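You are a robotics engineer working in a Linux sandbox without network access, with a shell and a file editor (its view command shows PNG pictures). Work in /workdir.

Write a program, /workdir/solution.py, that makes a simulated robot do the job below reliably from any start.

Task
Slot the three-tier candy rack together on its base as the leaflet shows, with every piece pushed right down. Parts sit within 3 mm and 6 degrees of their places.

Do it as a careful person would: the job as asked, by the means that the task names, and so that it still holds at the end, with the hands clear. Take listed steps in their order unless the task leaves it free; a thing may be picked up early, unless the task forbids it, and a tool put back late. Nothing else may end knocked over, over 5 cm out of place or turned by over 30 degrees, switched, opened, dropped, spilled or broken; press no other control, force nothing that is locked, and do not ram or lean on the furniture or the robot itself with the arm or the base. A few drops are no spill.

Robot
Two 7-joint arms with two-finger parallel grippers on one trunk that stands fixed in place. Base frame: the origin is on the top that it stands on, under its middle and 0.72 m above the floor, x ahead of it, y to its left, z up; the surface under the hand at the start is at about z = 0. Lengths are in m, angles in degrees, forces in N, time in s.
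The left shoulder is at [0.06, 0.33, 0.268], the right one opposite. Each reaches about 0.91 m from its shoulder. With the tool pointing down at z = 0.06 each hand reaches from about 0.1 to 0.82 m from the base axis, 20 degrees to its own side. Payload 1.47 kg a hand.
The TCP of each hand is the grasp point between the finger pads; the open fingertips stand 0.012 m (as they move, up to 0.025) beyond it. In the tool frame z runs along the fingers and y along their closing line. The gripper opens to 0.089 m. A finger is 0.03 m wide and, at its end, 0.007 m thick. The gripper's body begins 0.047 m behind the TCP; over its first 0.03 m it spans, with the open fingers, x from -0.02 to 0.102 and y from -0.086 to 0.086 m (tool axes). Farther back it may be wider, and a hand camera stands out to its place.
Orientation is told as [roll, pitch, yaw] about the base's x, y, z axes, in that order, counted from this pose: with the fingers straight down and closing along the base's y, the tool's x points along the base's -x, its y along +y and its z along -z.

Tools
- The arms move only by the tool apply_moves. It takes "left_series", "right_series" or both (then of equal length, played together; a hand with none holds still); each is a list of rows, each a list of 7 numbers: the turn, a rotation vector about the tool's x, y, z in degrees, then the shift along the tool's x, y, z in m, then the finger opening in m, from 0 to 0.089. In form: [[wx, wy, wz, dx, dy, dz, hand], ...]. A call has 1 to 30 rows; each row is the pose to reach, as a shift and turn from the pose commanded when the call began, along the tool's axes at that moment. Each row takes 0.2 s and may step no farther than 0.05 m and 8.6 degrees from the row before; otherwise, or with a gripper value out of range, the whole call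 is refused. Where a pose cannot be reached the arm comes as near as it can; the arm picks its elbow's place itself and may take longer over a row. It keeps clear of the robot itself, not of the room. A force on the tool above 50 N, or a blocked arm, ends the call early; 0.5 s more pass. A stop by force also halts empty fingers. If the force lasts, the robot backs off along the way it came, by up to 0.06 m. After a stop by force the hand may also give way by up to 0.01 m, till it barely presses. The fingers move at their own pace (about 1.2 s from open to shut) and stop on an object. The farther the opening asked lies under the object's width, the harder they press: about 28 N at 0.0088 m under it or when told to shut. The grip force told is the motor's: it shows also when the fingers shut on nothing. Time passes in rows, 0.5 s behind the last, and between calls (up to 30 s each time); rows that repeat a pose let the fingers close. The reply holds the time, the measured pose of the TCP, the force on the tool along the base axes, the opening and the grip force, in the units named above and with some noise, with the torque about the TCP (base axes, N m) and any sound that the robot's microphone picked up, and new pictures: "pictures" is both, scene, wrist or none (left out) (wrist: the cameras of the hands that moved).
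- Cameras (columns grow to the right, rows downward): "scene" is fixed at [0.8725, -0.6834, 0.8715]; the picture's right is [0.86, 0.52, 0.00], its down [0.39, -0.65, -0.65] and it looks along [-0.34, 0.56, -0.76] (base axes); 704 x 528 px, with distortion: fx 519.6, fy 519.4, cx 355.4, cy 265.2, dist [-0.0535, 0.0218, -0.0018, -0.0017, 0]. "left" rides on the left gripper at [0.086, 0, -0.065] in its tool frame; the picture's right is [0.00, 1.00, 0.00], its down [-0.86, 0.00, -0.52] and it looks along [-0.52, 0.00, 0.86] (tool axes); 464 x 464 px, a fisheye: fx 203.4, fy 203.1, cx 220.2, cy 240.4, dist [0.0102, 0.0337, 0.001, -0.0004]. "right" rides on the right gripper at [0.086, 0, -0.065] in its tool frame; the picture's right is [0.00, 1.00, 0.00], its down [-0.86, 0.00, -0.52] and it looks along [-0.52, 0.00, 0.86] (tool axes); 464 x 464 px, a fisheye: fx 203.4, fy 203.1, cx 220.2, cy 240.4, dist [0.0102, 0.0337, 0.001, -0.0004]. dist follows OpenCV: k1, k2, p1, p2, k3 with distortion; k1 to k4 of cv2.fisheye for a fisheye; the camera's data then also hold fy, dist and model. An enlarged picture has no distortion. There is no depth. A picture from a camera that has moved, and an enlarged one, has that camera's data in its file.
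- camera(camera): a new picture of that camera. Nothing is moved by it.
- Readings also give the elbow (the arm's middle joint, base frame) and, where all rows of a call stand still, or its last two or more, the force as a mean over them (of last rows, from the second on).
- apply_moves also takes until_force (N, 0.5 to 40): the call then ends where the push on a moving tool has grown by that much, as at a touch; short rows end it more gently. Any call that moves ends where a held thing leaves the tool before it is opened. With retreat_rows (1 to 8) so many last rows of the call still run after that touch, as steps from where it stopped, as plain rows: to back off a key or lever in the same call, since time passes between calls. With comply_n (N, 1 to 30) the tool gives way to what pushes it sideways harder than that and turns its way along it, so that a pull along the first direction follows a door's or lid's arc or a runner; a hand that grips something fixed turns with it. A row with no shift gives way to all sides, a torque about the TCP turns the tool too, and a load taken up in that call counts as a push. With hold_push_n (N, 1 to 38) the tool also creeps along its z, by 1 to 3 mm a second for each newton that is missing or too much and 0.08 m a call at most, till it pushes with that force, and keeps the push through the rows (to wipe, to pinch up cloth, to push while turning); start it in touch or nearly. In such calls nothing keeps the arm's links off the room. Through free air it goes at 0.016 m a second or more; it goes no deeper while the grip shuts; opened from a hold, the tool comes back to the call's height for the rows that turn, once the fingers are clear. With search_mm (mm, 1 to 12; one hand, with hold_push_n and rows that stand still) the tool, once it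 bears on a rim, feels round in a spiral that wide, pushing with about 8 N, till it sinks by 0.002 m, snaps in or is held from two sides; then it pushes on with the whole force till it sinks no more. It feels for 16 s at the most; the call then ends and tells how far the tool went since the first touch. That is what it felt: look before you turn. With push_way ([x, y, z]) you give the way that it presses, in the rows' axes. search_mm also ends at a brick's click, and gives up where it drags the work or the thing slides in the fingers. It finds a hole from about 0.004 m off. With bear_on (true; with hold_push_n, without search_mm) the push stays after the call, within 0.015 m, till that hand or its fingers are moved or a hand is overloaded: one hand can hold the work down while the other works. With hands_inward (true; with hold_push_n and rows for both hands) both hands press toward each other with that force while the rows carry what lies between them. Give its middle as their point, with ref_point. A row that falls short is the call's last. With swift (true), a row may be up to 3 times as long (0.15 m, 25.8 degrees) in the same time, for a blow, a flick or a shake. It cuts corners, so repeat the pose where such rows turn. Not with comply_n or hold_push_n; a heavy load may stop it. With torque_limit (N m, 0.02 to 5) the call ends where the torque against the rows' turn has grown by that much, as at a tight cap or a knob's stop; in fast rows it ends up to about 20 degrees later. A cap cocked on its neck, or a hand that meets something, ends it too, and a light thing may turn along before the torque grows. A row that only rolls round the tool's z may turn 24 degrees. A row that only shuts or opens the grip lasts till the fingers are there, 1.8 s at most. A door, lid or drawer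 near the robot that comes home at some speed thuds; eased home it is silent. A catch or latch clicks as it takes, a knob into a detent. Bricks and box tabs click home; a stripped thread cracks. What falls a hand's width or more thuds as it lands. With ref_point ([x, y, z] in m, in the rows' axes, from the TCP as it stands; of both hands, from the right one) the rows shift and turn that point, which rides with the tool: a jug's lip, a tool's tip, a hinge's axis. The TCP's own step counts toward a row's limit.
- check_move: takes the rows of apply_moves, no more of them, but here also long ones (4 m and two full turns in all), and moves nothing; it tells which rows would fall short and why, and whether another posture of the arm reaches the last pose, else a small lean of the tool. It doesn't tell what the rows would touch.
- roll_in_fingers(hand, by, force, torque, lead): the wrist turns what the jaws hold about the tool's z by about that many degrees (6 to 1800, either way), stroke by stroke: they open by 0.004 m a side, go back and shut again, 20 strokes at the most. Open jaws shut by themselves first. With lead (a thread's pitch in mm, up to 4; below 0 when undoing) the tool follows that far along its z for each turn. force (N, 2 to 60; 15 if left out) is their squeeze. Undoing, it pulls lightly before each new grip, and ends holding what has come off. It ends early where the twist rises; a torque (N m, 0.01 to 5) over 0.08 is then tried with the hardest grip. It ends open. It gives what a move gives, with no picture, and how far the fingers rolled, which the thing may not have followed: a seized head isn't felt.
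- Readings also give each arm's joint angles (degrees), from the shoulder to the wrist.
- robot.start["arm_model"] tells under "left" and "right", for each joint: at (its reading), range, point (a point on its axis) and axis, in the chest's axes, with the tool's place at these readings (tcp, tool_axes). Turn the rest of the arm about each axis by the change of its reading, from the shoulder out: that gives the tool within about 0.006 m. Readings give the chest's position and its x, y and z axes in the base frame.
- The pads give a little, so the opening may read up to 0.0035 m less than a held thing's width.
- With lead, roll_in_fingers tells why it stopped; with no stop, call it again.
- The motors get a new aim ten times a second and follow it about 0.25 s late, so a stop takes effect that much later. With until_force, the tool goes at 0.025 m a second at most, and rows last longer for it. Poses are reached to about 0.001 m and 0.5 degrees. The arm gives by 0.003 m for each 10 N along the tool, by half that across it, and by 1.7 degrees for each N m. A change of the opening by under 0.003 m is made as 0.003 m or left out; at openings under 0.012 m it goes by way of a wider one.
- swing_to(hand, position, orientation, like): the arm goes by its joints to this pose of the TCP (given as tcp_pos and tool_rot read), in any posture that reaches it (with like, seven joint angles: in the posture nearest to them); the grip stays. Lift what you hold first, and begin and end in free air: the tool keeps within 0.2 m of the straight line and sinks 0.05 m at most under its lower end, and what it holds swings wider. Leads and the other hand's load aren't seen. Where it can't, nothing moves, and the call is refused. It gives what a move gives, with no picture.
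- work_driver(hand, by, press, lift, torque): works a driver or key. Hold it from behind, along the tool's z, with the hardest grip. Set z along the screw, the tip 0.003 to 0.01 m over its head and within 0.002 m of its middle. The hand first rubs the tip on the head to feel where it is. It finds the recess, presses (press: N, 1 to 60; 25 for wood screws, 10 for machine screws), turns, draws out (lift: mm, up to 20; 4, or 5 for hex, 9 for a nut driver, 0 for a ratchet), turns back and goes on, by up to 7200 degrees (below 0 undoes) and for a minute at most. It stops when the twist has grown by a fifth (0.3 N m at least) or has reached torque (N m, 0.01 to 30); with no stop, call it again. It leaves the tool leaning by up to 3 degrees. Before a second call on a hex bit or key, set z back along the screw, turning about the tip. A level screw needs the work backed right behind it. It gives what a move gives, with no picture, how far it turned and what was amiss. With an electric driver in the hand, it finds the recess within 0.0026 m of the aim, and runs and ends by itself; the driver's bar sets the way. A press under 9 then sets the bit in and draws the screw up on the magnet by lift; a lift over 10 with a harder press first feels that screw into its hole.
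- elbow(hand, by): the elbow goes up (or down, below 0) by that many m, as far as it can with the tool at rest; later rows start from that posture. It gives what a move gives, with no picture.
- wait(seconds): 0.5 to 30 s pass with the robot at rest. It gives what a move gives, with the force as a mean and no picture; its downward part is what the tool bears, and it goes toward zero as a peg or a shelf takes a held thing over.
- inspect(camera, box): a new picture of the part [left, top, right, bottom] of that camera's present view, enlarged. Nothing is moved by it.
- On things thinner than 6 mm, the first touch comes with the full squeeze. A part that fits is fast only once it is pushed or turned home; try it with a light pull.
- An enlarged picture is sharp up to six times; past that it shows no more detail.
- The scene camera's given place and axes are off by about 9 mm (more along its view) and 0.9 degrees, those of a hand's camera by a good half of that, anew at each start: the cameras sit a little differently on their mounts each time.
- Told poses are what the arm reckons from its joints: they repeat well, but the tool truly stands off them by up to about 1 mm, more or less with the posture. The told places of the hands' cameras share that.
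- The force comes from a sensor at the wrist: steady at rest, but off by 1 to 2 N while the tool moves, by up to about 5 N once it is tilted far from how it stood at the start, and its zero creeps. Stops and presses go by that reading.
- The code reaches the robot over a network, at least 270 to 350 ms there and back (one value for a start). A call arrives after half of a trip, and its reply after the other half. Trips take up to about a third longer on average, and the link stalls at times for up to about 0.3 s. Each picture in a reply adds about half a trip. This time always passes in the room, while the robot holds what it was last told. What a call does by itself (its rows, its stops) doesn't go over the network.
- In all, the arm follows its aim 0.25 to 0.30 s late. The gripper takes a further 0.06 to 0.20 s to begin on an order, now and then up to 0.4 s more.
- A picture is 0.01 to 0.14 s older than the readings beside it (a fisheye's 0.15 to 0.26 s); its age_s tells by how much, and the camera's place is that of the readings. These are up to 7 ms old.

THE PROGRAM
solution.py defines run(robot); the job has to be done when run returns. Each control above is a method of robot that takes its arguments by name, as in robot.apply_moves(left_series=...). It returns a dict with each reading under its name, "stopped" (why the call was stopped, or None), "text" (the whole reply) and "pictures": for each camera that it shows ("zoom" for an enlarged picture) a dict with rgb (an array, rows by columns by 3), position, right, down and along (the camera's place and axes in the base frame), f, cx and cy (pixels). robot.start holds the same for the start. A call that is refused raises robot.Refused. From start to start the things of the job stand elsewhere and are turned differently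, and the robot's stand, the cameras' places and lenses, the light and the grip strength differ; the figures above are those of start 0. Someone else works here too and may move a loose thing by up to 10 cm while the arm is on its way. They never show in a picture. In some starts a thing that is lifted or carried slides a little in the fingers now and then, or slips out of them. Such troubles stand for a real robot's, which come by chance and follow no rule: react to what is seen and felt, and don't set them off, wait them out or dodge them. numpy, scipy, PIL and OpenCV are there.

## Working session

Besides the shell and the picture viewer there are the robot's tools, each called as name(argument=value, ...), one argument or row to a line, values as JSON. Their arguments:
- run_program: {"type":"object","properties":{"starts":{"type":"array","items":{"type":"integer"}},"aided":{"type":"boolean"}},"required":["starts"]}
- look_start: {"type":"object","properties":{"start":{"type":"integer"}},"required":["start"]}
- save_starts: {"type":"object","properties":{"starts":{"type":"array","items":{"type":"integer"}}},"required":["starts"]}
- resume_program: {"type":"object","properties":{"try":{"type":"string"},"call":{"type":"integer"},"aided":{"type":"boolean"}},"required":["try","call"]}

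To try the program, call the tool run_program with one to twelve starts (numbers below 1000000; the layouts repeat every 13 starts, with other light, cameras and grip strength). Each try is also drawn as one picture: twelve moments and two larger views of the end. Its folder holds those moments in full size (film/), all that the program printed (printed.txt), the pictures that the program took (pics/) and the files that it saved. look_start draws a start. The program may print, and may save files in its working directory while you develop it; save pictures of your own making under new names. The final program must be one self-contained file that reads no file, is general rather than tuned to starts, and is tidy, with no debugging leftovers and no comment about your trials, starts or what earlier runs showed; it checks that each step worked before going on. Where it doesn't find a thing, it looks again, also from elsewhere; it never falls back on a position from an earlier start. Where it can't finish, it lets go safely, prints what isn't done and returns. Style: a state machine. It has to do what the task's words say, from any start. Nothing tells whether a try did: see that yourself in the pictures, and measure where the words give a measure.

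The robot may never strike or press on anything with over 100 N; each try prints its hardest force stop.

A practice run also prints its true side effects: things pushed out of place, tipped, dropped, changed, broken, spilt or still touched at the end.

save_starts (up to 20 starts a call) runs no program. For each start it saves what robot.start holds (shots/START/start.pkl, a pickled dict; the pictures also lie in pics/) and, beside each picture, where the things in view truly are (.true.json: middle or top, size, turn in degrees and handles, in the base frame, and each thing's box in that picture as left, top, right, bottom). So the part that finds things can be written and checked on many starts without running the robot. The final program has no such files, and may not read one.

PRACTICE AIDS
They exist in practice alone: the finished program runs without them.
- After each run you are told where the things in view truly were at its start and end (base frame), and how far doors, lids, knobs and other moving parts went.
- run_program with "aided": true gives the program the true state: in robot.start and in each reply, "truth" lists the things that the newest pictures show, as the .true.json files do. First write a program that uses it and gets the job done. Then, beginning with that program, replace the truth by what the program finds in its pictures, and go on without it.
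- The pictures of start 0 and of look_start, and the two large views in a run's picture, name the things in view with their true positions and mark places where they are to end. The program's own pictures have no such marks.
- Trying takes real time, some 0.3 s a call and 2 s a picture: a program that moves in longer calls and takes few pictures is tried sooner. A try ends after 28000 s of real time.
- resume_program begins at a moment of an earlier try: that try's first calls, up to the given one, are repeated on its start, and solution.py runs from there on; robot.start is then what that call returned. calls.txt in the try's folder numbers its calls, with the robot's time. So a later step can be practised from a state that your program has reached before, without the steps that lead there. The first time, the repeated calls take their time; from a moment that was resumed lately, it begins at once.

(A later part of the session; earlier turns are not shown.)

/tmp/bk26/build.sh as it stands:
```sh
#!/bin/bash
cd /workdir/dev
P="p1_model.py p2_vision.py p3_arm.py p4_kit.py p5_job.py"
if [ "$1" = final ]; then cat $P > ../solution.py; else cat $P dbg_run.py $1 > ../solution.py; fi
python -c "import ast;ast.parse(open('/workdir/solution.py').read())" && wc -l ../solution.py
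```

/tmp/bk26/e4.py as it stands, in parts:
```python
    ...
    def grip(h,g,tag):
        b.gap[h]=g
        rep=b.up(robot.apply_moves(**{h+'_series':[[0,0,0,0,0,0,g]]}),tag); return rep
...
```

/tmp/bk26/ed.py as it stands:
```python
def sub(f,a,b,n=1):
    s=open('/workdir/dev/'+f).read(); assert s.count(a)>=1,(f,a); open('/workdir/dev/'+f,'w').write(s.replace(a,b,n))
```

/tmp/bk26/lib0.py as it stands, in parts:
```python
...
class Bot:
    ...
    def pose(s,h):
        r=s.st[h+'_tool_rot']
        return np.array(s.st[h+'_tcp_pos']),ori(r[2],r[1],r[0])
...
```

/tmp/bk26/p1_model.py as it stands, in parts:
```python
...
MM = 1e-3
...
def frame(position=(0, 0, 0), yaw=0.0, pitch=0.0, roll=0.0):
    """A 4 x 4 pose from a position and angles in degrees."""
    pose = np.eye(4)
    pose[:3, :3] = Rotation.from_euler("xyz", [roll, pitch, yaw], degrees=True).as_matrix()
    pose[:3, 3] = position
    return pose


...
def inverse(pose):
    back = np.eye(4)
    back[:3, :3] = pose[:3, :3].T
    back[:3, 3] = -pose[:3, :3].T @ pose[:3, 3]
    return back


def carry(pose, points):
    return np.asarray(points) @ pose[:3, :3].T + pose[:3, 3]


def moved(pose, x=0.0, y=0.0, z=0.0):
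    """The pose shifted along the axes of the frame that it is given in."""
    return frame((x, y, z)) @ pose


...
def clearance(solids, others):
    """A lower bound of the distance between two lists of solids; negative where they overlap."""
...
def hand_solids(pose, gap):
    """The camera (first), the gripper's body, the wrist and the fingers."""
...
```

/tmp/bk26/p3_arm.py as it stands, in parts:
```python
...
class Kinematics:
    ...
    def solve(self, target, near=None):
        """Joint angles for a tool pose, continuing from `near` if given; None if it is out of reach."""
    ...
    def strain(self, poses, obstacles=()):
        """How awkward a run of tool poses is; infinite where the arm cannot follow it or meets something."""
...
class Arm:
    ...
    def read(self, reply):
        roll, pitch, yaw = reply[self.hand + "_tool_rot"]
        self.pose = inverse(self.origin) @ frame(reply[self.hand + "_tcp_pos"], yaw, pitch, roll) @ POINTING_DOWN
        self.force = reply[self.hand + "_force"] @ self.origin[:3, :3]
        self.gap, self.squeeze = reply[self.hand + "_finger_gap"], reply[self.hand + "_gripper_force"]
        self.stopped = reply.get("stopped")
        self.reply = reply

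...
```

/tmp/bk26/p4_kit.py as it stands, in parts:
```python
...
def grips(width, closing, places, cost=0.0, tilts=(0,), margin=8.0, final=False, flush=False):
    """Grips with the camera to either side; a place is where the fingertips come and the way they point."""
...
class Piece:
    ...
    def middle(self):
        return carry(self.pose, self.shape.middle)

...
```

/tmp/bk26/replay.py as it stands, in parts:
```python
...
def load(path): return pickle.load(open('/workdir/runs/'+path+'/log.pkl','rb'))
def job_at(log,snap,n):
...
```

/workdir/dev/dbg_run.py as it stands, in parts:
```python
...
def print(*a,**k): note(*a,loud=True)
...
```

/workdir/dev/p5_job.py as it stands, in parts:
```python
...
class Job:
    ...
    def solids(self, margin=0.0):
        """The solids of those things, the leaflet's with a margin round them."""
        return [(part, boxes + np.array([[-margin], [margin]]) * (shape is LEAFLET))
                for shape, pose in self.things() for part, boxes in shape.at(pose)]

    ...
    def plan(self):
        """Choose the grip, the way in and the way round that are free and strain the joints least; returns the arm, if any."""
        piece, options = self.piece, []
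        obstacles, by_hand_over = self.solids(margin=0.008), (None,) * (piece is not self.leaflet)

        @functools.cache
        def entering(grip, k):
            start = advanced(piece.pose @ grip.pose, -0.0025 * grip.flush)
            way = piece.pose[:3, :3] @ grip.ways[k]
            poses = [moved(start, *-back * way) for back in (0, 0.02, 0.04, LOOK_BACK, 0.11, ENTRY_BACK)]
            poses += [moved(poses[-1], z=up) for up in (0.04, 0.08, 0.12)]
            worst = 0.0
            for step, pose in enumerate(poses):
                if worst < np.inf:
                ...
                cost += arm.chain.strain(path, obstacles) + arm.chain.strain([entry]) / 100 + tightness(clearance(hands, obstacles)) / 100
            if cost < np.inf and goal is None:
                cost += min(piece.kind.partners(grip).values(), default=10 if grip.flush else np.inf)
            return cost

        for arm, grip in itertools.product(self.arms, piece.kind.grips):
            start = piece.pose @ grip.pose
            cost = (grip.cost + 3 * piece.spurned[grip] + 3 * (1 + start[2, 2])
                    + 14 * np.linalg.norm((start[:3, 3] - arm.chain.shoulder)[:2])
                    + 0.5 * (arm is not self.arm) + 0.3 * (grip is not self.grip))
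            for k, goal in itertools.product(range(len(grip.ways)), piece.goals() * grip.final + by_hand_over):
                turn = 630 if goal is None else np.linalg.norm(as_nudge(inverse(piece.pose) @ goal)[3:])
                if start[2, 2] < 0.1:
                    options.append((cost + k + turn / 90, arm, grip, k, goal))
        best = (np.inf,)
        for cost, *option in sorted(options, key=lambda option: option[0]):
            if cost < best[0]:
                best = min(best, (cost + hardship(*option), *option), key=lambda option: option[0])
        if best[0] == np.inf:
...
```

```bash
cd /workdir/dev; python - <<'EOF'
exec(open('replay.py').read())
def tr(run,ns):
    log,states,ms=load(run); T=inverse(frame((0.4812,0.0066,0.029),-45))
    for n in ns: 
        r=log[n][3]
        if 'left_force' in r: print(n,log[n][0],log[n][1],(carry(T,r['left_tcp_pos'])/MM).round(),r['left_tool_rot'],r['left_finger_gap'],r['left_force'],r['left_moment'],[((carry(T,t['centre'])/MM).round().tolist(),t['yaw'],t['tilt']) for t in r.get('truth',[]) if 'leaflet' in t['name']],(r['stopped'] or '')[:30])
tr('027_start126',[*range(40,47),*range(602,612),*range(633,641),*range(646,652),*range(671,678)])
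print(); tr('021_start61',[*range(39,46),*range(342,349)])
log,states,ms=load('027_start126')
print([t for r in log[:60] for t in r[3].get('truth',[]) if 'leaflet' in t['name']][0]); print({t['name'] for r in log for t in r[3].get('truth',[])})
EOF
ls /workdir/runs/027_start126/pics | head -30
```

```text
40 apply_moves grasp leaflet [-84. 304. 237.] [-34.6, 34.0, -143.0] 0.0032 [-2.1, 1.8, -1.6] [0.07, -0.3, -0.23] [([-123.0, 518.0, 218.0], -143.0, 34)] 
41 apply_moves shift leaflet [-162.  329.  271.] [-34.6, 34.2, -142.9] 0.0032 [-2.2, 0.9, -4.2] [-0.3, 0.04, -0.28] [([-206.0, 542.0, 239.0], -140.0, 31)] 
42 apply_moves shift leaflet [-284.  307.  271.] [-34.3, 34.2, -142.8] 0.0032 [-2.1, 0.9, -4.4] [-0.25, -0.01, -0.29] [([-333.0, 518.0, 229.0], -138.0, 28)] 
43 apply_moves shift leaflet [-283.  306.  267.] [-34.4, 35.0, -142.9] 0.0032 [-2.7, 0.1, -3.5] [-0.13, -0.12, -0.25] [([-333.0, 517.0, 227.0], -138.0, 29)] stopped in row 4 (left hand): 
44 apply_moves shift leaflet [-284.  307.  266.] [-34.1, 34.3, -142.7] 0.0208 [-2.2, 1.5, -1.9] [0.03, -0.26, -0.28] [([-353.0, 494.0, 203.0], -142.0, 37)] 
45 apply_moves scout leaflet [-250.  269.  314.] [-34.1, 34.3, -142.8] 0.0208 [-2.1, 1.4, -1.9] [0.05, -0.24, -0.26] [([-353.0, 494.0, 203.0], -142.0, 37)] 
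46 apply_moves scout leaflet [-249.  269.  475.] [-34.1, 34.1, -142.8] 0.0208 [-2.5, 1.7, -2.5] [0.07, -0.29, -0.31] [([-353.0, 494.0, 203.0], -142.0, 37)] 
602 apply_moves grasp leaflet [-321.  279.  215.] [-30.4, 37.0, -142.2] 0.0029 [-1.9, 0.7, -1.5] [0.14, -0.26, -0.18] [([-353.0, 494.0, 203.0], -142.0, 37)] 
603 apply_moves shift leaflet [-242.  287.  270.] [-32.3, 37.0, -142.6] 0.0035 [-4.1, -0.6, -1.9] [0.41, -0.22, 0.06] [([-300.0, 494.0, 220.0], -134.0, 26)] 
604 apply_moves shift leaflet [-96. 303. 268.] [-35.6, 34.6, -143.5] 0.0096 [-6.3, 0.8, -1.7] [0.5, 0.15, 0.14] [([-195.0, 499.0, 248.0], -135.0, 34)] 
605 wait recover leaflet [-96. 303. 268.] [-35.5, 34.6, -143.5] 0.0099 [-6.0, 0.7, -1.6] [0.49, 0.16, 0.16] [([-195.0, 499.0, 248.0], -135.0, 34)] 
606 apply_moves recover leaflet [-95. 301. 258.] [-36.4, 35.7, -144.0] 0.0096 [-4.5, 2.4, -3.3] [0.38, 0.02, 0.12] [([-194.0, 498.0, 244.0], -135.0, 36)] stopped in row 5 (left hand): 
607 apply_moves recover leaflet [-94. 301. 258.] [-35.4, 35.1, -143.9] 0.0282 [-2.0, 1.2, -2.5] [0.14, -0.22, -0.23] [([-272.0, 457.0, 190.0], -135.0, 30)] 
608 apply_moves find leaflet [-58. 262. 305.] [-35.4, 35.2, -143.9] 0.0282 [-2.7, 0.9, -2.0] [0.13, -0.28, -0.29] [([-272.0, 457.0, 190.0], -135.0, 30)] 
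609 apply_moves find leaflet [-108.  227.  471.] [-35.3, 35.1, -143.9] 0.0282 [-2.1, 0.5, -2.4] [0.18, -0.23, -0.24] [([-272.0, 457.0, 190.0], -135.0, 30)] 
610 swing_to find leaflet [-97. 173. 470.] [-36.5, 35.9, -144.3] 0.0282 [-2.6, 1.1, -2.3] [0.15, -0.28, -0.31] [] 
611 apply_moves find leaflet [-27. 213. 355.] [-36.5, 35.8, -144.2] 0.0227 [-2.4, 0.7, -1.8] [0.14, -0.26, -0.28] [([-272.0, 457.0, 190.0], -135.0, 30)] 
633 apply_moves grasp leaflet [-214.  249.  228.] [-30.4, 30.0, -135.2] 0.0029 [-2.5, 0.3, -1.5] [0.08, -0.28, -0.21] [([-271.0, 456.0, 190.0], -135.0, 30)] 
634 apply_moves shift leaflet [-131.  286.  270.] [-34.5, 33.3, -140.7] 0.0064 [-5.6, 1.2, -0.1] [0.33, 0.15, 0.08] [([-218.0, 486.0, 235.0], -134.0, 29)] 
635 wait recover leaflet [-131.  286.  270.] [-34.5, 33.3, -140.7] 0.0064 [-5.3, 1.4, -0.7] [0.3, 0.15, 0.1] [([-217.0, 487.0, 235.0], -134.0, 29)] 
636 apply_moves recover leaflet [-129.  285.  265.] [-33.5, 34.1, -140.4] 0.0032 [-3.8, 0.2, -2.2] [-0.17, -0.32, -0.18] [([-188.0, 493.0, 218.0], -135.0, 27)] stopped in row 4 (left hand): 
637 apply_moves recover leaflet [-130.  287.  265.] [-32.9, 33.1, -140.0] 0.0208 [-2.4, 0.8, -1.6] [0.07, -0.25, -0.26] [([-191.0, 466.0, 209.0], -134.0, 25)] 
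638 apply_moves find leaflet [-96. 251. 314.] [-32.8, 33.1, -140.0] 0.0208 [-2.3, 0.6, -1.5] [0.08, -0.25, -0.26] [([-193.0, 468.0, 210.0], -134.0, 25)] 
639 apply_moves find leaflet [-119.  234.  471.] [-32.8, 32.8, -140.1] 0.0208 [-2.4, 0.9, -1.5] [0.06, -0.26, -0.26] [([-193.0, 468.0, 210.0], -134.0, 25)] 
640 swing_to find leaflet [-105.  177.  471.] [-33.5, 34.2, -140.5] 0.0208 [-2.3, 0.8, -1.8] [0.09, -0.25, -0.26] [([-193.0, 468.0, 210.0], -134.0, 25)] 
646 apply_moves grasp leaflet [-135.  285.  266.] [-33.7, 34.1, -141.0] 0.0032 [-2.9, 1.3, -2.2] [0.19, -0.65, -0.07] [([-192.0, 466.0, 210.0], -134.0, 25)] 
647 apply_moves shift leaflet [-86. 305. 302.] [-34.7, 35.2, -143.1] 0.0032 [-3.1, 0.7, -3.2] [-0.12, -0.26, -0.13] [([-146.0, 481.0, 229.0], -132.0, 20)] 
648 apply_moves shift leaflet [-85. 304. 296.] [-34.7, 35.7, -143.1] 0.0029 [-2.7, 0.6, -3.6] [0.03, -0.3, -0.2] [([-144.0, 482.0, 227.0], -133.0, 21)] stopped in row 4 (left hand): 
649 apply_moves shift leaflet [-86. 305. 296.] [-34.4, 34.8, -143.0] 0.0208 [-2.2, 0.7, -1.8] [0.1, -0.25, -0.25] [([-152.0, 470.0, 210.0], -136.0, 25)] 
650 apply_moves scout leaflet [-51. 267. 344.] [-34.3, 34.8, -142.9] 0.0208 [-2.3, 1.0, -2.1] [0.1, -0.26, -0.27] [([-152.0, 470.0, 210.0], -136.0, 25)] 
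651 apply_moves scout leaflet [-133.  210.  506.] [-34.3, 34.5, -143.1] 0.0208 [-1.8, 0.8, -2.4] [0.13, -0.21, -0.22] [([-152.0, 470.0, 210.0], -136.0, 25)] 
671 apply_moves grasp leaflet [-96. 265. 264.] [-30.9, 25.4, -136.2] 0.0029 [-2.6, 0.1, -1.5] [0.05, -0.31, -0.25] [([-151.0, 469.0, 210.0], -136.0, 25)] 
672 apply_moves shift leaflet [-86. 301. 299.] [-34.1, 34.1, -142.6] 0.0029 [-2.2, 0.8, -4.9] [-0.24, -0.2, -0.26] [([-166.0, 424.0, 160.0], -121.0, 4)] 
673 apply_moves shift leaflet [-85. 306. 299.] [-34.1, 34.4, -143.1] 0.0029 [-2.6, 1.1, -4.7] [-0.33, -0.22, -0.29] [([-164.0, 430.0, 161.0], -122.0, 4)] 
674 apply_moves shift leaflet [-85. 306. 270.] [-34.3, 34.5, -143.2] 0.0029 [-2.2, 0.8, -3.6] [-0.21, -0.22, -0.28] [([-165.0, 431.0, 131.0], -122.0, 3)] stopped in row 10 (left hand):
675 apply_moves shift leaflet [-85. 306. 270.] [-34.3, 34.5, -143.2] 0.0208 [-2.4, 0.7, -2.0] [0.11, -0.28, -0.27] [([-166.0, 437.0, 126.0], -122.0, 6)] 
676 apply_moves scout leaflet [-52. 267. 317.] [-34.2, 34.5, -143.2] 0.0208 [-2.3, 0.8, -1.9] [0.1, -0.25, -0.26] [([-166.0, 437.0, 126.0], -122.0, 6)] 
677 apply_moves scout leaflet [-108.  227.  471.] [-34.3, 34.3, -143.3] 0.0208 [-2.4, 0.7, -2.5] [0.14, -0.28, -0.28] [] 

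39 apply_moves grasp leaflet [-85. 304. 237.] [-34.3, 34.2, -142.9] 0.0029 [-0.2, -0.1, 0.0] [0.05, -0.04, -0.07] [([-123.0, 518.0, 218.0], -143.0, 34)] 
40 apply_moves shift leaflet [-163.  329.  272.] [-34.4, 34.2, -142.9] 0.0032 [-0.4, -0.5, -1.7] [-0.28, 0.22, -0.1] [([-207.0, 542.0, 239.0], -140.0, 31)] 
41 apply_moves shift leaflet [-284.  306.  272.] [-34.3, 34.3, -142.8] 0.0032 [-0.4, -0.5, -1.7] [-0.28, 0.19, -0.09] [([-333.0, 516.0, 229.0], -138.0, 28)] 
42 apply_moves shift leaflet [-284.  305.  267.] [-34.5, 35.1, -143.0] 0.0032 [-1.1, -1.2, -0.9] [-0.11, 0.06, -0.04] [([-333.0, 516.0, 226.0], -138.0, 29)] stopped in row 4 (left hand): 
43 apply_moves shift leaflet [-284.  307.  266.] [-34.2, 34.2, -142.8] 0.0208 [-0.3, 0.3, 0.1] [0.0, -0.02, -0.05] [([-356.0, 476.0, 196.0], -138.0, 33)] 
44 apply_moves scout leaflet [-249.  268.  315.] [-34.2, 34.2, -142.9] 0.0208 [-0.4, 0.2, 0.2] [0.0, -0.05, -0.06] [([-356.0, 476.0, 196.0], -138.0, 33)] 
45 apply_moves scout leaflet [-250.  268.  471.] [-34.2, 34.1, -142.8] 0.0208 [-0.2, -0.1, -0.3] [0.07, -0.03, -0.05] [([-356.0, 476.0, 196.0], -138.0, 33)] 
342 apply_moves grasp leaflet [-312.  264.  222.] [-30.6, 33.1, -138.6] 0.0029 [-0.4, 0.0, -0.1] [0.06, -0.04, -0.08] [([-356.0, 476.0, 196.0], -138.0, 33)] 
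343 apply_moves shift leaflet [-223.  279.  271.] [-31.9, 34.5, -139.8] 0.0032 [-2.5, -0.5, -0.2] [0.26, -0.36, 0.32] [([-285.0, 485.0, 217.0], -133.0, 25)] 
344 apply_moves shift leaflet [-86. 306. 271.] [-34.0, 35.5, -142.3] 0.0035 [-3.0, -0.5, 0.9] [0.19, -0.46, 0.29] [([-145.0, 514.0, 227.0], -134.0, 28)] 
345 apply_moves shift leaflet [-86. 304. 261.] [-34.2, 36.0, -142.4] 0.0032 [-3.6, -1.3, 0.8] [0.29, -0.51, 0.3] [([-140.0, 514.0, 224.0], -136.0, 29)] stopped in row 5 (left hand): 
346 apply_moves shift leaflet [-86. 304. 260.] [-34.0, 36.5, -142.4] 0.0208 [-0.5, 0.0, 0.0] [0.04, -0.05, -0.07] [([-140.0, 509.0, 218.0], -137.0, 31)] 
347 apply_moves scout leaflet [-53. 269. 308.] [-34.0, 34.3, -142.5] 0.0208 [-0.3, 0.3, 0.1] [-0.01, -0.03, -0.04] [([-140.0, 509.0, 218.0], -137.0, 31)] 
348 apply_moves scout leaflet [-100.  241.  471.] [-33.9, 34.1, -142.6] 0.0208 [-0.4, 0.2, -0.4] [0.05, -0.04, -0.06] [([-140.0, 509.0, 218.0], -137.0, 31)] 
{'name': 'candy rack leaflet', 'centre': [0.761, 0.46, 0.247], 'size': [0.42, 0.193, 0.265], 'yaw': -143.0, 'tilt': 34, 'foot_top_z': [0.014, 0.481]}
{'slotted rack shelf', 'stepped rack side', 'lane divider', 'rack lip', 'candy rack base', 'rack jig board', 'candy rack leaflet', 'orange t-shirt', 'rack header'}
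000_left.json
000_left.png
000_right.json
000_right.png
000_scene.json
000_scene.png
007_right.json
007_right.png
008_right.json
008_right.png
009_right.json
009_right.png
011_right.json
011_right.png
012_right.json
012_right.png
018_left.json
018_left.png
019_left.json
019_left.png
021_left.json
021_left.png
022_left.json
022_left.png
024_left.json
024_left.png
028_zoom.json
028_zoom.png
031_left.json
031_left.png
```

```bash
cd /workdir/dev; cat > t68.py <<'EOF'
exec(open('replay.py').read())
for run in sys.argv[1:]:
  log,states,ms=load(run)
  for st in [s for s in states if s['name']=='grasp' and s['piece']==14][:2]:
    job=job_at(log,st['before'],st['n0']-1); L=job.leaflet; ob=job.solids(margin=0.008); print(run,st['n0'],(L.pose[:3,3]/MM).round(),(L.goal[:3,3]/MM).round())
    cog=carry(L.pose,np.array([0,45,-55])*MM)
    arm=job.arms[1]
    for i,g in enumerate(L.kind.grips):
        s=L.pose@g.pose; e=L.goal@g.pose
        if s[2,2]>0.1: continue
        way=L.pose[:3,:3]@g.ways[-1]
        c=arm.chain.strain([moved(s,*-0.07*way),s,moved(s,z=0.04),moved(e,z=0.04),e],ob)
        c2=arm.chain.strain([moved(s,*-0.07*way),s,moved(s,z=0.04),moved(e,z=0.1),e],ob)
        if c<50: print('  ',i,(g.pose[:3,3]/MM).round(),'at',(s[:3,3]/MM).round(),'z',s[:3,2].round(2).tolist(),'strain %.1f %.1f lever %.0f'%(c,c2,np.linalg.norm((s[:3,3]-cog)[:2])/MM),'elbow %.0f'%arm.chain.solve(s)[3],'clear %.0f'%(clearance(hand_solids(s,g.opening),ob)/MM),'cost %.1f'%(g.cost+3*(1+s[2,2])+14*np.linalg.norm((s[:3,3]-arm.chain.shoulder)[:2])))
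EOF
python t68.py 027_start126 027_start125
```

```text
027_start126 39 [-144.  517.  221.] [-344.  519.  219.]
   6 [  8.   0. 157.] at [-66. 426. 324.] z [-0.43, 0.78, -0.45] strain 0.0 0.0 lever 146 elbow 65 clear 271 cost 13.1
   7 [  8.   0. 157.] at [-66. 426. 324.] z [-0.43, 0.78, -0.45] strain 0.0 0.0 lever 146 elbow 65 clear 242 cost 13.1
   8 [ 15.   0. 157.] at [-67. 420. 320.] z [-0.31, 0.94, -0.16] strain 0.0 0.0 lever 151 elbow 87 clear 255 cost 15.9
   9 [ 15.   0. 157.] at [-67. 420. 320.] z [-0.31, 0.94, -0.16] strain 0.0 0.0 lever 151 elbow 87 clear 207 cost 15.9
   18 [-65.   0. 157.] at [-58. 486. 365.] z [-0.31, 0.94, -0.16] strain 0.0 0.0 lever 102 elbow 71 clear 300 cost 18.7
   19 [-65.   0. 157.] at [-58. 486. 365.] z [-0.31, 0.94, -0.16] strain 0.0 0.0 lever 102 elbow 71 clear 252 cost 18.7
   26 [ 88.   0. 157.] at [-75. 360. 279.] z [-0.43, 0.78, -0.45] strain 0.0 0.0 lever 204 elbow 83 clear 226 cost 14.4
   27 [ 88.   0. 157.] at [-75. 360. 279.] z [-0.43, 0.78, -0.45] strain 0.0 0.0 lever 204 elbow 83 clear 197 cost 14.4
   28 [ 95.   0. 157.] at [-76. 354. 275.] z [-0.31, 0.94, -0.16] strain 0.0 0.0 lever 209 elbow 99 clear 210 cost 17.2
   29 [ 95.   0. 157.] at [-76. 354. 275.] z [-0.31, 0.94, -0.16] strain 0.0 0.0 lever 209 elbow 99 clear 162 cost 17.2
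   44 [160.   0. 154.] at [-85. 303. 236.] z [-0.5, 0.53, -0.68] strain 0.0 0.0 lever 257 elbow 78 clear 181 cost 13.1
   45 [160.   0. 154.] at [-85. 303. 236.] z [-0.5, 0.53, -0.68] strain 0.0 0.0 lever 257 elbow 78 clear 181 cost 13.1
   46 [168.   0. 157.] at [-84. 295. 234.] z [-0.43, 0.78, -0.45] strain 0.0 0.0 lever 265 elbow 94 clear 181 cost 15.7
   47 [168.   0. 157.] at [-84. 295. 234.] z [-0.43, 0.78, -0.45] strain 0.0 0.0 lever 265 elbow 94 clear 152 cost 15.7
   48 [175.   0. 157.] at [-85. 289. 230.] z [-0.31, 0.94, -0.16] strain 0.0 0.0 lever 271 elbow 107 clear 165 cost 18.5
   49 [175.   0. 157.] at [-85. 289. 230.] z [-0.31, 0.94, -0.16] strain 0.0 0.0 lever 271 elbow 107 clear 118 cost 18.5
   50 [215.   0.  15.] at [-160.  332.  111.] z [-0.24, 0.97, -0.01] strain 0.6 0.6 lever 225 elbow 121 clear 33 cost 19.3
   51 [215.   0.  15.] at [-160.  332.  111.] z [-0.24, 0.97, -0.01] strain 0.0 0.0 lever 225 elbow 121 clear 17 cost 19.3
   60 [215.   0.  75.] at [-130.  300.  152.] z [-0.24, 0.97, -0.01] strain 0.0 0.0 lever 256 elbow 119 clear 74 cost 19.3
   61 [215.   0.  75.] at [-130.  300.  152.] z [-0.24, 0.97, -0.01] strain 0.0 0.0 lever 256 elbow 119 clear 28 cost 19.3
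   70 [215.   0. 135.] at [-100.  268.  193.] z [-0.24, 0.97, -0.01] strain 0.0 0.0 lever 289 elbow 116 clear 115 cost 19.3
   71 [215.   0. 135.] at [-100.  268.  193.] z [-0.24, 0.97, -0.01] strain 0.0 0.0 lever 289 elbow 116 clear 68 cost 19.3
027_start126 601 [-374.  493.  205.] [-146.  519.  219.]
   6 [  8.   0. 157.] at [-306.  395.  309.] z [-0.38, 0.81, -0.44] strain 0.0 0.6 lever 148 elbow 127 clear 192 cost 10.9
   7 [  8.   0. 157.] at [-306.  395.  309.] z [-0.38, 0.81, -0.44] strain 0.0 0.6 lever 148 elbow 127 clear 192 cost 10.9
   8 [ 15.   0. 157.] at [-307.  390.  304.] z [-0.27, 0.95, -0.14] strain 0.0 0.0 lever 153 elbow 139 clear 144 cost 13.7
   9 [ 15.   0. 157.] at [-307.  390.  304.] z [-0.27, 0.95, -0.14] strain 0.0 0.0 lever 153 elbow 139 clear 144 cost 13.7
   18 [-65.   0. 157.] at [-299.  453.  353.] z [-0.27, 0.95, -0.14] strain 0.0 0.0 lever 100 elbow 126 clear 183 cost 16.6
   19 [-65.   0. 157.] at [-299.  453.  353.] z [-0.27, 0.95, -0.14] strain 0.0 0.0 lever 100 elbow 126 clear 183 cost 16.6
   24 [ 80.   0. 154.] at [-314.  341.  263.] z [-0.44, 0.58, -0.69] strain 0.2 inf lever 198 elbow 126 clear 179 cost 9.4
   25 [ 80.   0. 154.] at [-314.  341.  263.] z [-0.44, 0.58, -0.69] strain 0.2 inf lever 198 elbow 126 clear 179 cost 9.4
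   26 [ 88.   0. 157.] at [-314.  332.  261.] z [-0.38, 0.81, -0.44] strain 0.0 0.0 lever 206 elbow 139 clear 154 cost 12.1
   27 [ 88.   0. 157.] at [-314.  332.  261.] z [-0.38, 0.81, -0.44] strain 0.0 0.0 lever 206 elbow 139 clear 153 cost 12.1
   28 [ 95.   0. 157.] at [-314.  326.  256.] z [-0.27, 0.95, -0.14] strain 0.0 0.0 lever 212 elbow 150 clear 130 cost 14.9
   29 [ 95.   0. 157.] at [-314.  326.  256.] z [-0.27, 0.95, -0.14] strain 0.0 0.0 lever 212 elbow 150 clear 130 cost 14.9
   42 [152.   0. 157.] at [-320.  282.  222.] z [-0.45, 0.27, -0.85] strain 1.8 inf lever 255 elbow 125 clear 158 cost 12.2
   43 [152.   0. 157.] at [-320.  282.  222.] z [-0.45, 0.27, -0.85] strain 1.8 inf lever 255 elbow 125 clear 157 cost 12.2
   44 [160.   0. 154.] at [-322.  277.  215.] z [-0.44, 0.58, -0.69] strain 0.0 0.0 lever 259 elbow 138 clear 145 cost 10.6
   45 [160.   0. 154.] at [-322.  277.  215.] z [-0.44, 0.58, -0.69] strain 0.0 0.0 lever 259 elbow 138 clear 145 cost 10.6
   46 [168.   0. 157.] at [-322.  269.  212.] z [-0.38, 0.81, -0.44] strain 0.0 0.0 lever 267 elbow 149 clear 136 cost 13.2
   47 [168.   0. 157.] at [-322.  269.  212.] z [-0.38, 0.81, -0.44] strain 0.0 0.0 lever 267 elbow 149 clear 136 cost 13.2
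   48 [175.   0. 157.] at [-322.  263.  208.] z [-0.27, 0.95, -0.14] strain 0.0 0.0 lever 273 elbow 158 clear 119 cost 16.1
   49 [175.   0. 157.] at [-322.  263.  208.] z [-0.27, 0.95, -0.14] strain 0.0 0.0 lever 273 elbow 158 clear 119 cost 16.1
027_start125 38 [-271.  402.   84.] [-445.  402.   84.]
   54 [212.   0.   0.] at [-473.  339.   84.] z [0.96, 0.3, -0.0] strain 0.0 0.0 lever 223 elbow 134 clear 46 cost 13.5
   55 [212.   0.   0.] at [-473.  339.   84.] z [0.96, 0.3, -0.0] strain 0.0 0.0 lever 223 elbow 134 clear 53 cost 13.5
   56 [215.   0.  -8.] at [-479.  345.   89.] z [0.98, -0.0, -0.18] strain 0.0 0.0 lever 224 elbow 121 clear 65 cost 15.0
   57 [215.   0.  -8.] at [-479.  345.   89.] z [0.98, -0.0, -0.18] strain 0.0 0.0 lever 224 elbow 121 clear 67 cost 15.0
   58 [215.   0. -15.] at [-480.  351.   92.] z [0.89, -0.3, -0.33] strain 0.0 0.0 lever 223 elbow 107 clear 77 cost 16.6
   59 [215.   0. -15.] at [-480.  351.   92.] z [0.89, -0.3, -0.33] strain 0.0 0.0 lever 223 elbow 107 clear 77 cost 16.6
   64 [212.   0.  60.] at [-458.  290.   54.] z [0.96, 0.3, -0.0] strain 0.0 0.0 lever 245 elbow 140 clear 15 cost 12.8
   65 [212.   0.  60.] at [-458.  290.   54.] z [0.96, 0.3, -0.0] strain 0.0 0.0 lever 245 elbow 140 clear 23 cost 12.8
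   66 [215.   0.  52.] at [-463.  296.   58.] z [0.98, -0.0, -0.18] strain 0.0 0.0 lever 244 elbow 130 clear 35 cost 14.4
   67 [215.   0.  52.] at [-463.  296.   58.] z [0.98, -0.0, -0.18] strain 0.0 0.0 lever 244 elbow 130 clear 37 cost 14.4
   68 [215.   0.  45.] at [-465.  302.   62.] z [0.89, -0.3, -0.33] strain 0.0 0.0 lever 241 elbow 119 clear 46 cost 16.0
   69 [215.   0.  45.] at [-465.  302.   62.] z [0.89, -0.3, -0.33] strain 0.0 0.0 lever 241 elbow 119 clear 46 cost 16.0
   74 [212.   0. 120.] at [-443.  241.   24.] z [0.96, 0.3, -0.0] strain 0.0 0.0 lever 274 elbow 145 clear -15 cost 12.2
   75 [212.   0. 120.] at [-443.  241.   24.] z [0.96, 0.3, -0.0] strain 0.0 0.0 lever 274 elbow 145 clear -8 cost 12.2
   76 [215.   0. 112.] at [-448.  246.   28.] z [0.98, -0.0, -0.18] strain 0.0 0.0 lever 272 elbow 138 clear 4 cost 13.7
   77 [215.   0. 112.] at [-448.  246.   28.] z [0.98, -0.0, -0.18] strain 0.0 0.0 lever 272 elbow 138 clear 6 cost 13.7
   78 [215.   0. 105.] at [-450.  252.   31.] z [0.89, -0.3, -0.33] strain 0.0 0.0 lever 269 elbow 129 clear 16 cost 15.3
   79 [215.   0. 105.] at [-450.  252.   31.] z [0.89, -0.3, -0.33] strain 0.0 0.0 lever 269 elbow 129 clear 16 cost 15.3
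027_start125 631 [-435.  382.   62.] [-271.  402.   84.]
   54 [212.   0.   0.] at [-636.  314.   68.] z [0.95, 0.32, -0.03] strain 0.0 0.0 lever 224 elbow 116 clear 18 cost 13.2
   55 [212.   0.   0.] at [-636.  314.   68.] z [0.95, 0.32, -0.03] strain 0.0 0.0 lever 224 elbow 116 clear 39 cost 13.2
   56 [215.   0.  -8.] at [-641.  319.   73.] z [0.97, 0.04, -0.24] strain 0.0 0.0 lever 225 elbow 107 clear 43 cost 14.7
   57 [215.   0.  -8.] at [-641.  319.   73.] z [0.97, 0.04, -0.24] strain 0.0 0.0 lever 225 elbow 107 clear 58 cost 14.7
   58 [215.   0. -15.] at [-642.  325.   77.] z [0.87, -0.24, -0.43] strain 0.0 0.0 lever 223 elbow 97 clear 70 cost 16.2
   59 [215.   0. -15.] at [-642.  325.   77.] z [0.87, -0.24, -0.43] strain 0.0 0.0 lever 223 elbow 97 clear 70 cost 16.2
   64 [212.   0.  60.] at [-622.  270.   30.] z [0.95, 0.32, -0.03] strain 0.0 0.0 lever 243 elbow 121 clear -19 cost 12.6
   65 [212.   0.  60.] at [-622.  270.   30.] z [0.95, 0.32, -0.03] strain 0.0 0.0 lever 243 elbow 121 clear 1 cost 12.6
   66 [215.   0.  52.] at [-627.  275.   35.] z [0.97, 0.04, -0.24] strain 0.0 0.0 lever 243 elbow 115 clear 5 cost 14.0
   67 [215.   0.  52.] at [-627.  275.   35.] z [0.97, 0.04, -0.24] strain 0.0 0.0 lever 243 elbow 115 clear 20 cost 14.0
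   68 [215.   0.  45.] at [-629.  280.   40.] z [0.87, -0.24, -0.43] strain 0.0 0.0 lever 241 elbow 108 clear 32 cost 15.5
   69 [215.   0.  45.] at [-629.  280.   40.] z [0.87, -0.24, -0.43] strain 0.0 0.0 lever 241 elbow 108 clear 32 cost 15.5
   74 [212.   0. 120.] at [-608.  225.   -8.] z [0.95, 0.32, -0.03] strain 0.0 0.0 lever 270 elbow 125 clear -57 cost 11.9
   75 [212.   0. 120.] at [-608.  225.   -8.] z [0.95, 0.32, -0.03] strain 0.0 0.0 lever 270 elbow 125 clear -37 cost 11.9
   76 [215.   0. 112.] at [-613.  230.   -3.] z [0.97, 0.04, -0.24] strain 0.0 0.0 lever 269 elbow 121 clear -32 cost 13.3
   77 [215.   0. 112.] at [-613.  230.   -3.] z [0.97, 0.04, -0.24] strain 0.0 0.0 lever 269 elbow 121 clear -17 cost 13.3
   78 [215.   0. 105.] at [-615.  236.    2.] z [0.87, -0.24, -0.43] strain 0.0 0.0 lever 265 elbow 117 clear -5 cost 14.9
   79 [215.   0. 105.] at [-615.  236.    2.] z [0.87, -0.24, -0.43] strain 0.0 0.0 lever 265 elbow 117 clear -5 cost 14.9
```

```bash
cd /workdir/dev; python - <<'EOF'
exec(open('ed.py').read())
f='p5_job.py'
sub(f,'''                    + 14 * np.linalg.norm((start[:3, 3] - arm.chain.shoulder)[:2])
''','''                    + 14 * np.linalg.norm((start[:3, 3] - arm.chain.shoulder)[:2])
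                    + 150 * np.linalg.norm((start[:3, 3] - piece.middle())[:2]) * (piece is self.leaflet)
''')
sub(f,'''        """Choose the grip, the way in and the way round that are free and strain the joints least; returns the arm, if any."""
''','''        """Choose the grip, the way in and the way round that are free and strain the joints least; returns the arm, if any.

        The leaflet is heavy, and is taken as nearly over its middle as can be.
        """
''')
EOF
cat > t69.py <<'EOF'
exec(open('replay.py').read())
for run in sys.argv[1:]:
  log,states,ms=load(run)
  for st in [s for s in states if s['name']=='grasp' and s['piece']==14][:2]:
    job=job_at(log,st['before'],st['n0']-1); L=job.leaflet; t0=time.time(); a=job.plan()
    print(run,a.hand,L.kind.grips.index(job.grip),(job.grip.pose[:3,3]/MM).round(),job.way,time.time()-t0)
EOF
python t69.py 027_start126 027_start125 021_start73 020_start48; ./build.sh x6.py
```

```text
027_start126 left 18 [-65.   0. 157.] [-0. -0. -1.] 13.666066884994507
027_start126 left 18 [-65.   0. 157.] [-0. -0. -1.] 7.3456854820251465
027_start125 left 54 [212.   0.   0.] [-1. -0. -0.] 0.07514691352844238
027_start125 left 54 [212.   0.   0.] [-1. -0. -0.] 0.07178592681884766
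021_start73 left 54 [212.   0.   0.] [-1. -0. -0.] 0.0882110595703125
021_start73 left 54 [212.   0.   0.] [-1. -0. -0.] 0.08149576187133789
020_start48 left 18 [-65.   0. 157.] [-0. -0. -1.] 11.810701370239258
020_start48 left 18 [-65.   0. 157.] [-0. -0. -1.] 7.753228187561035
2225 ../solution.py
```

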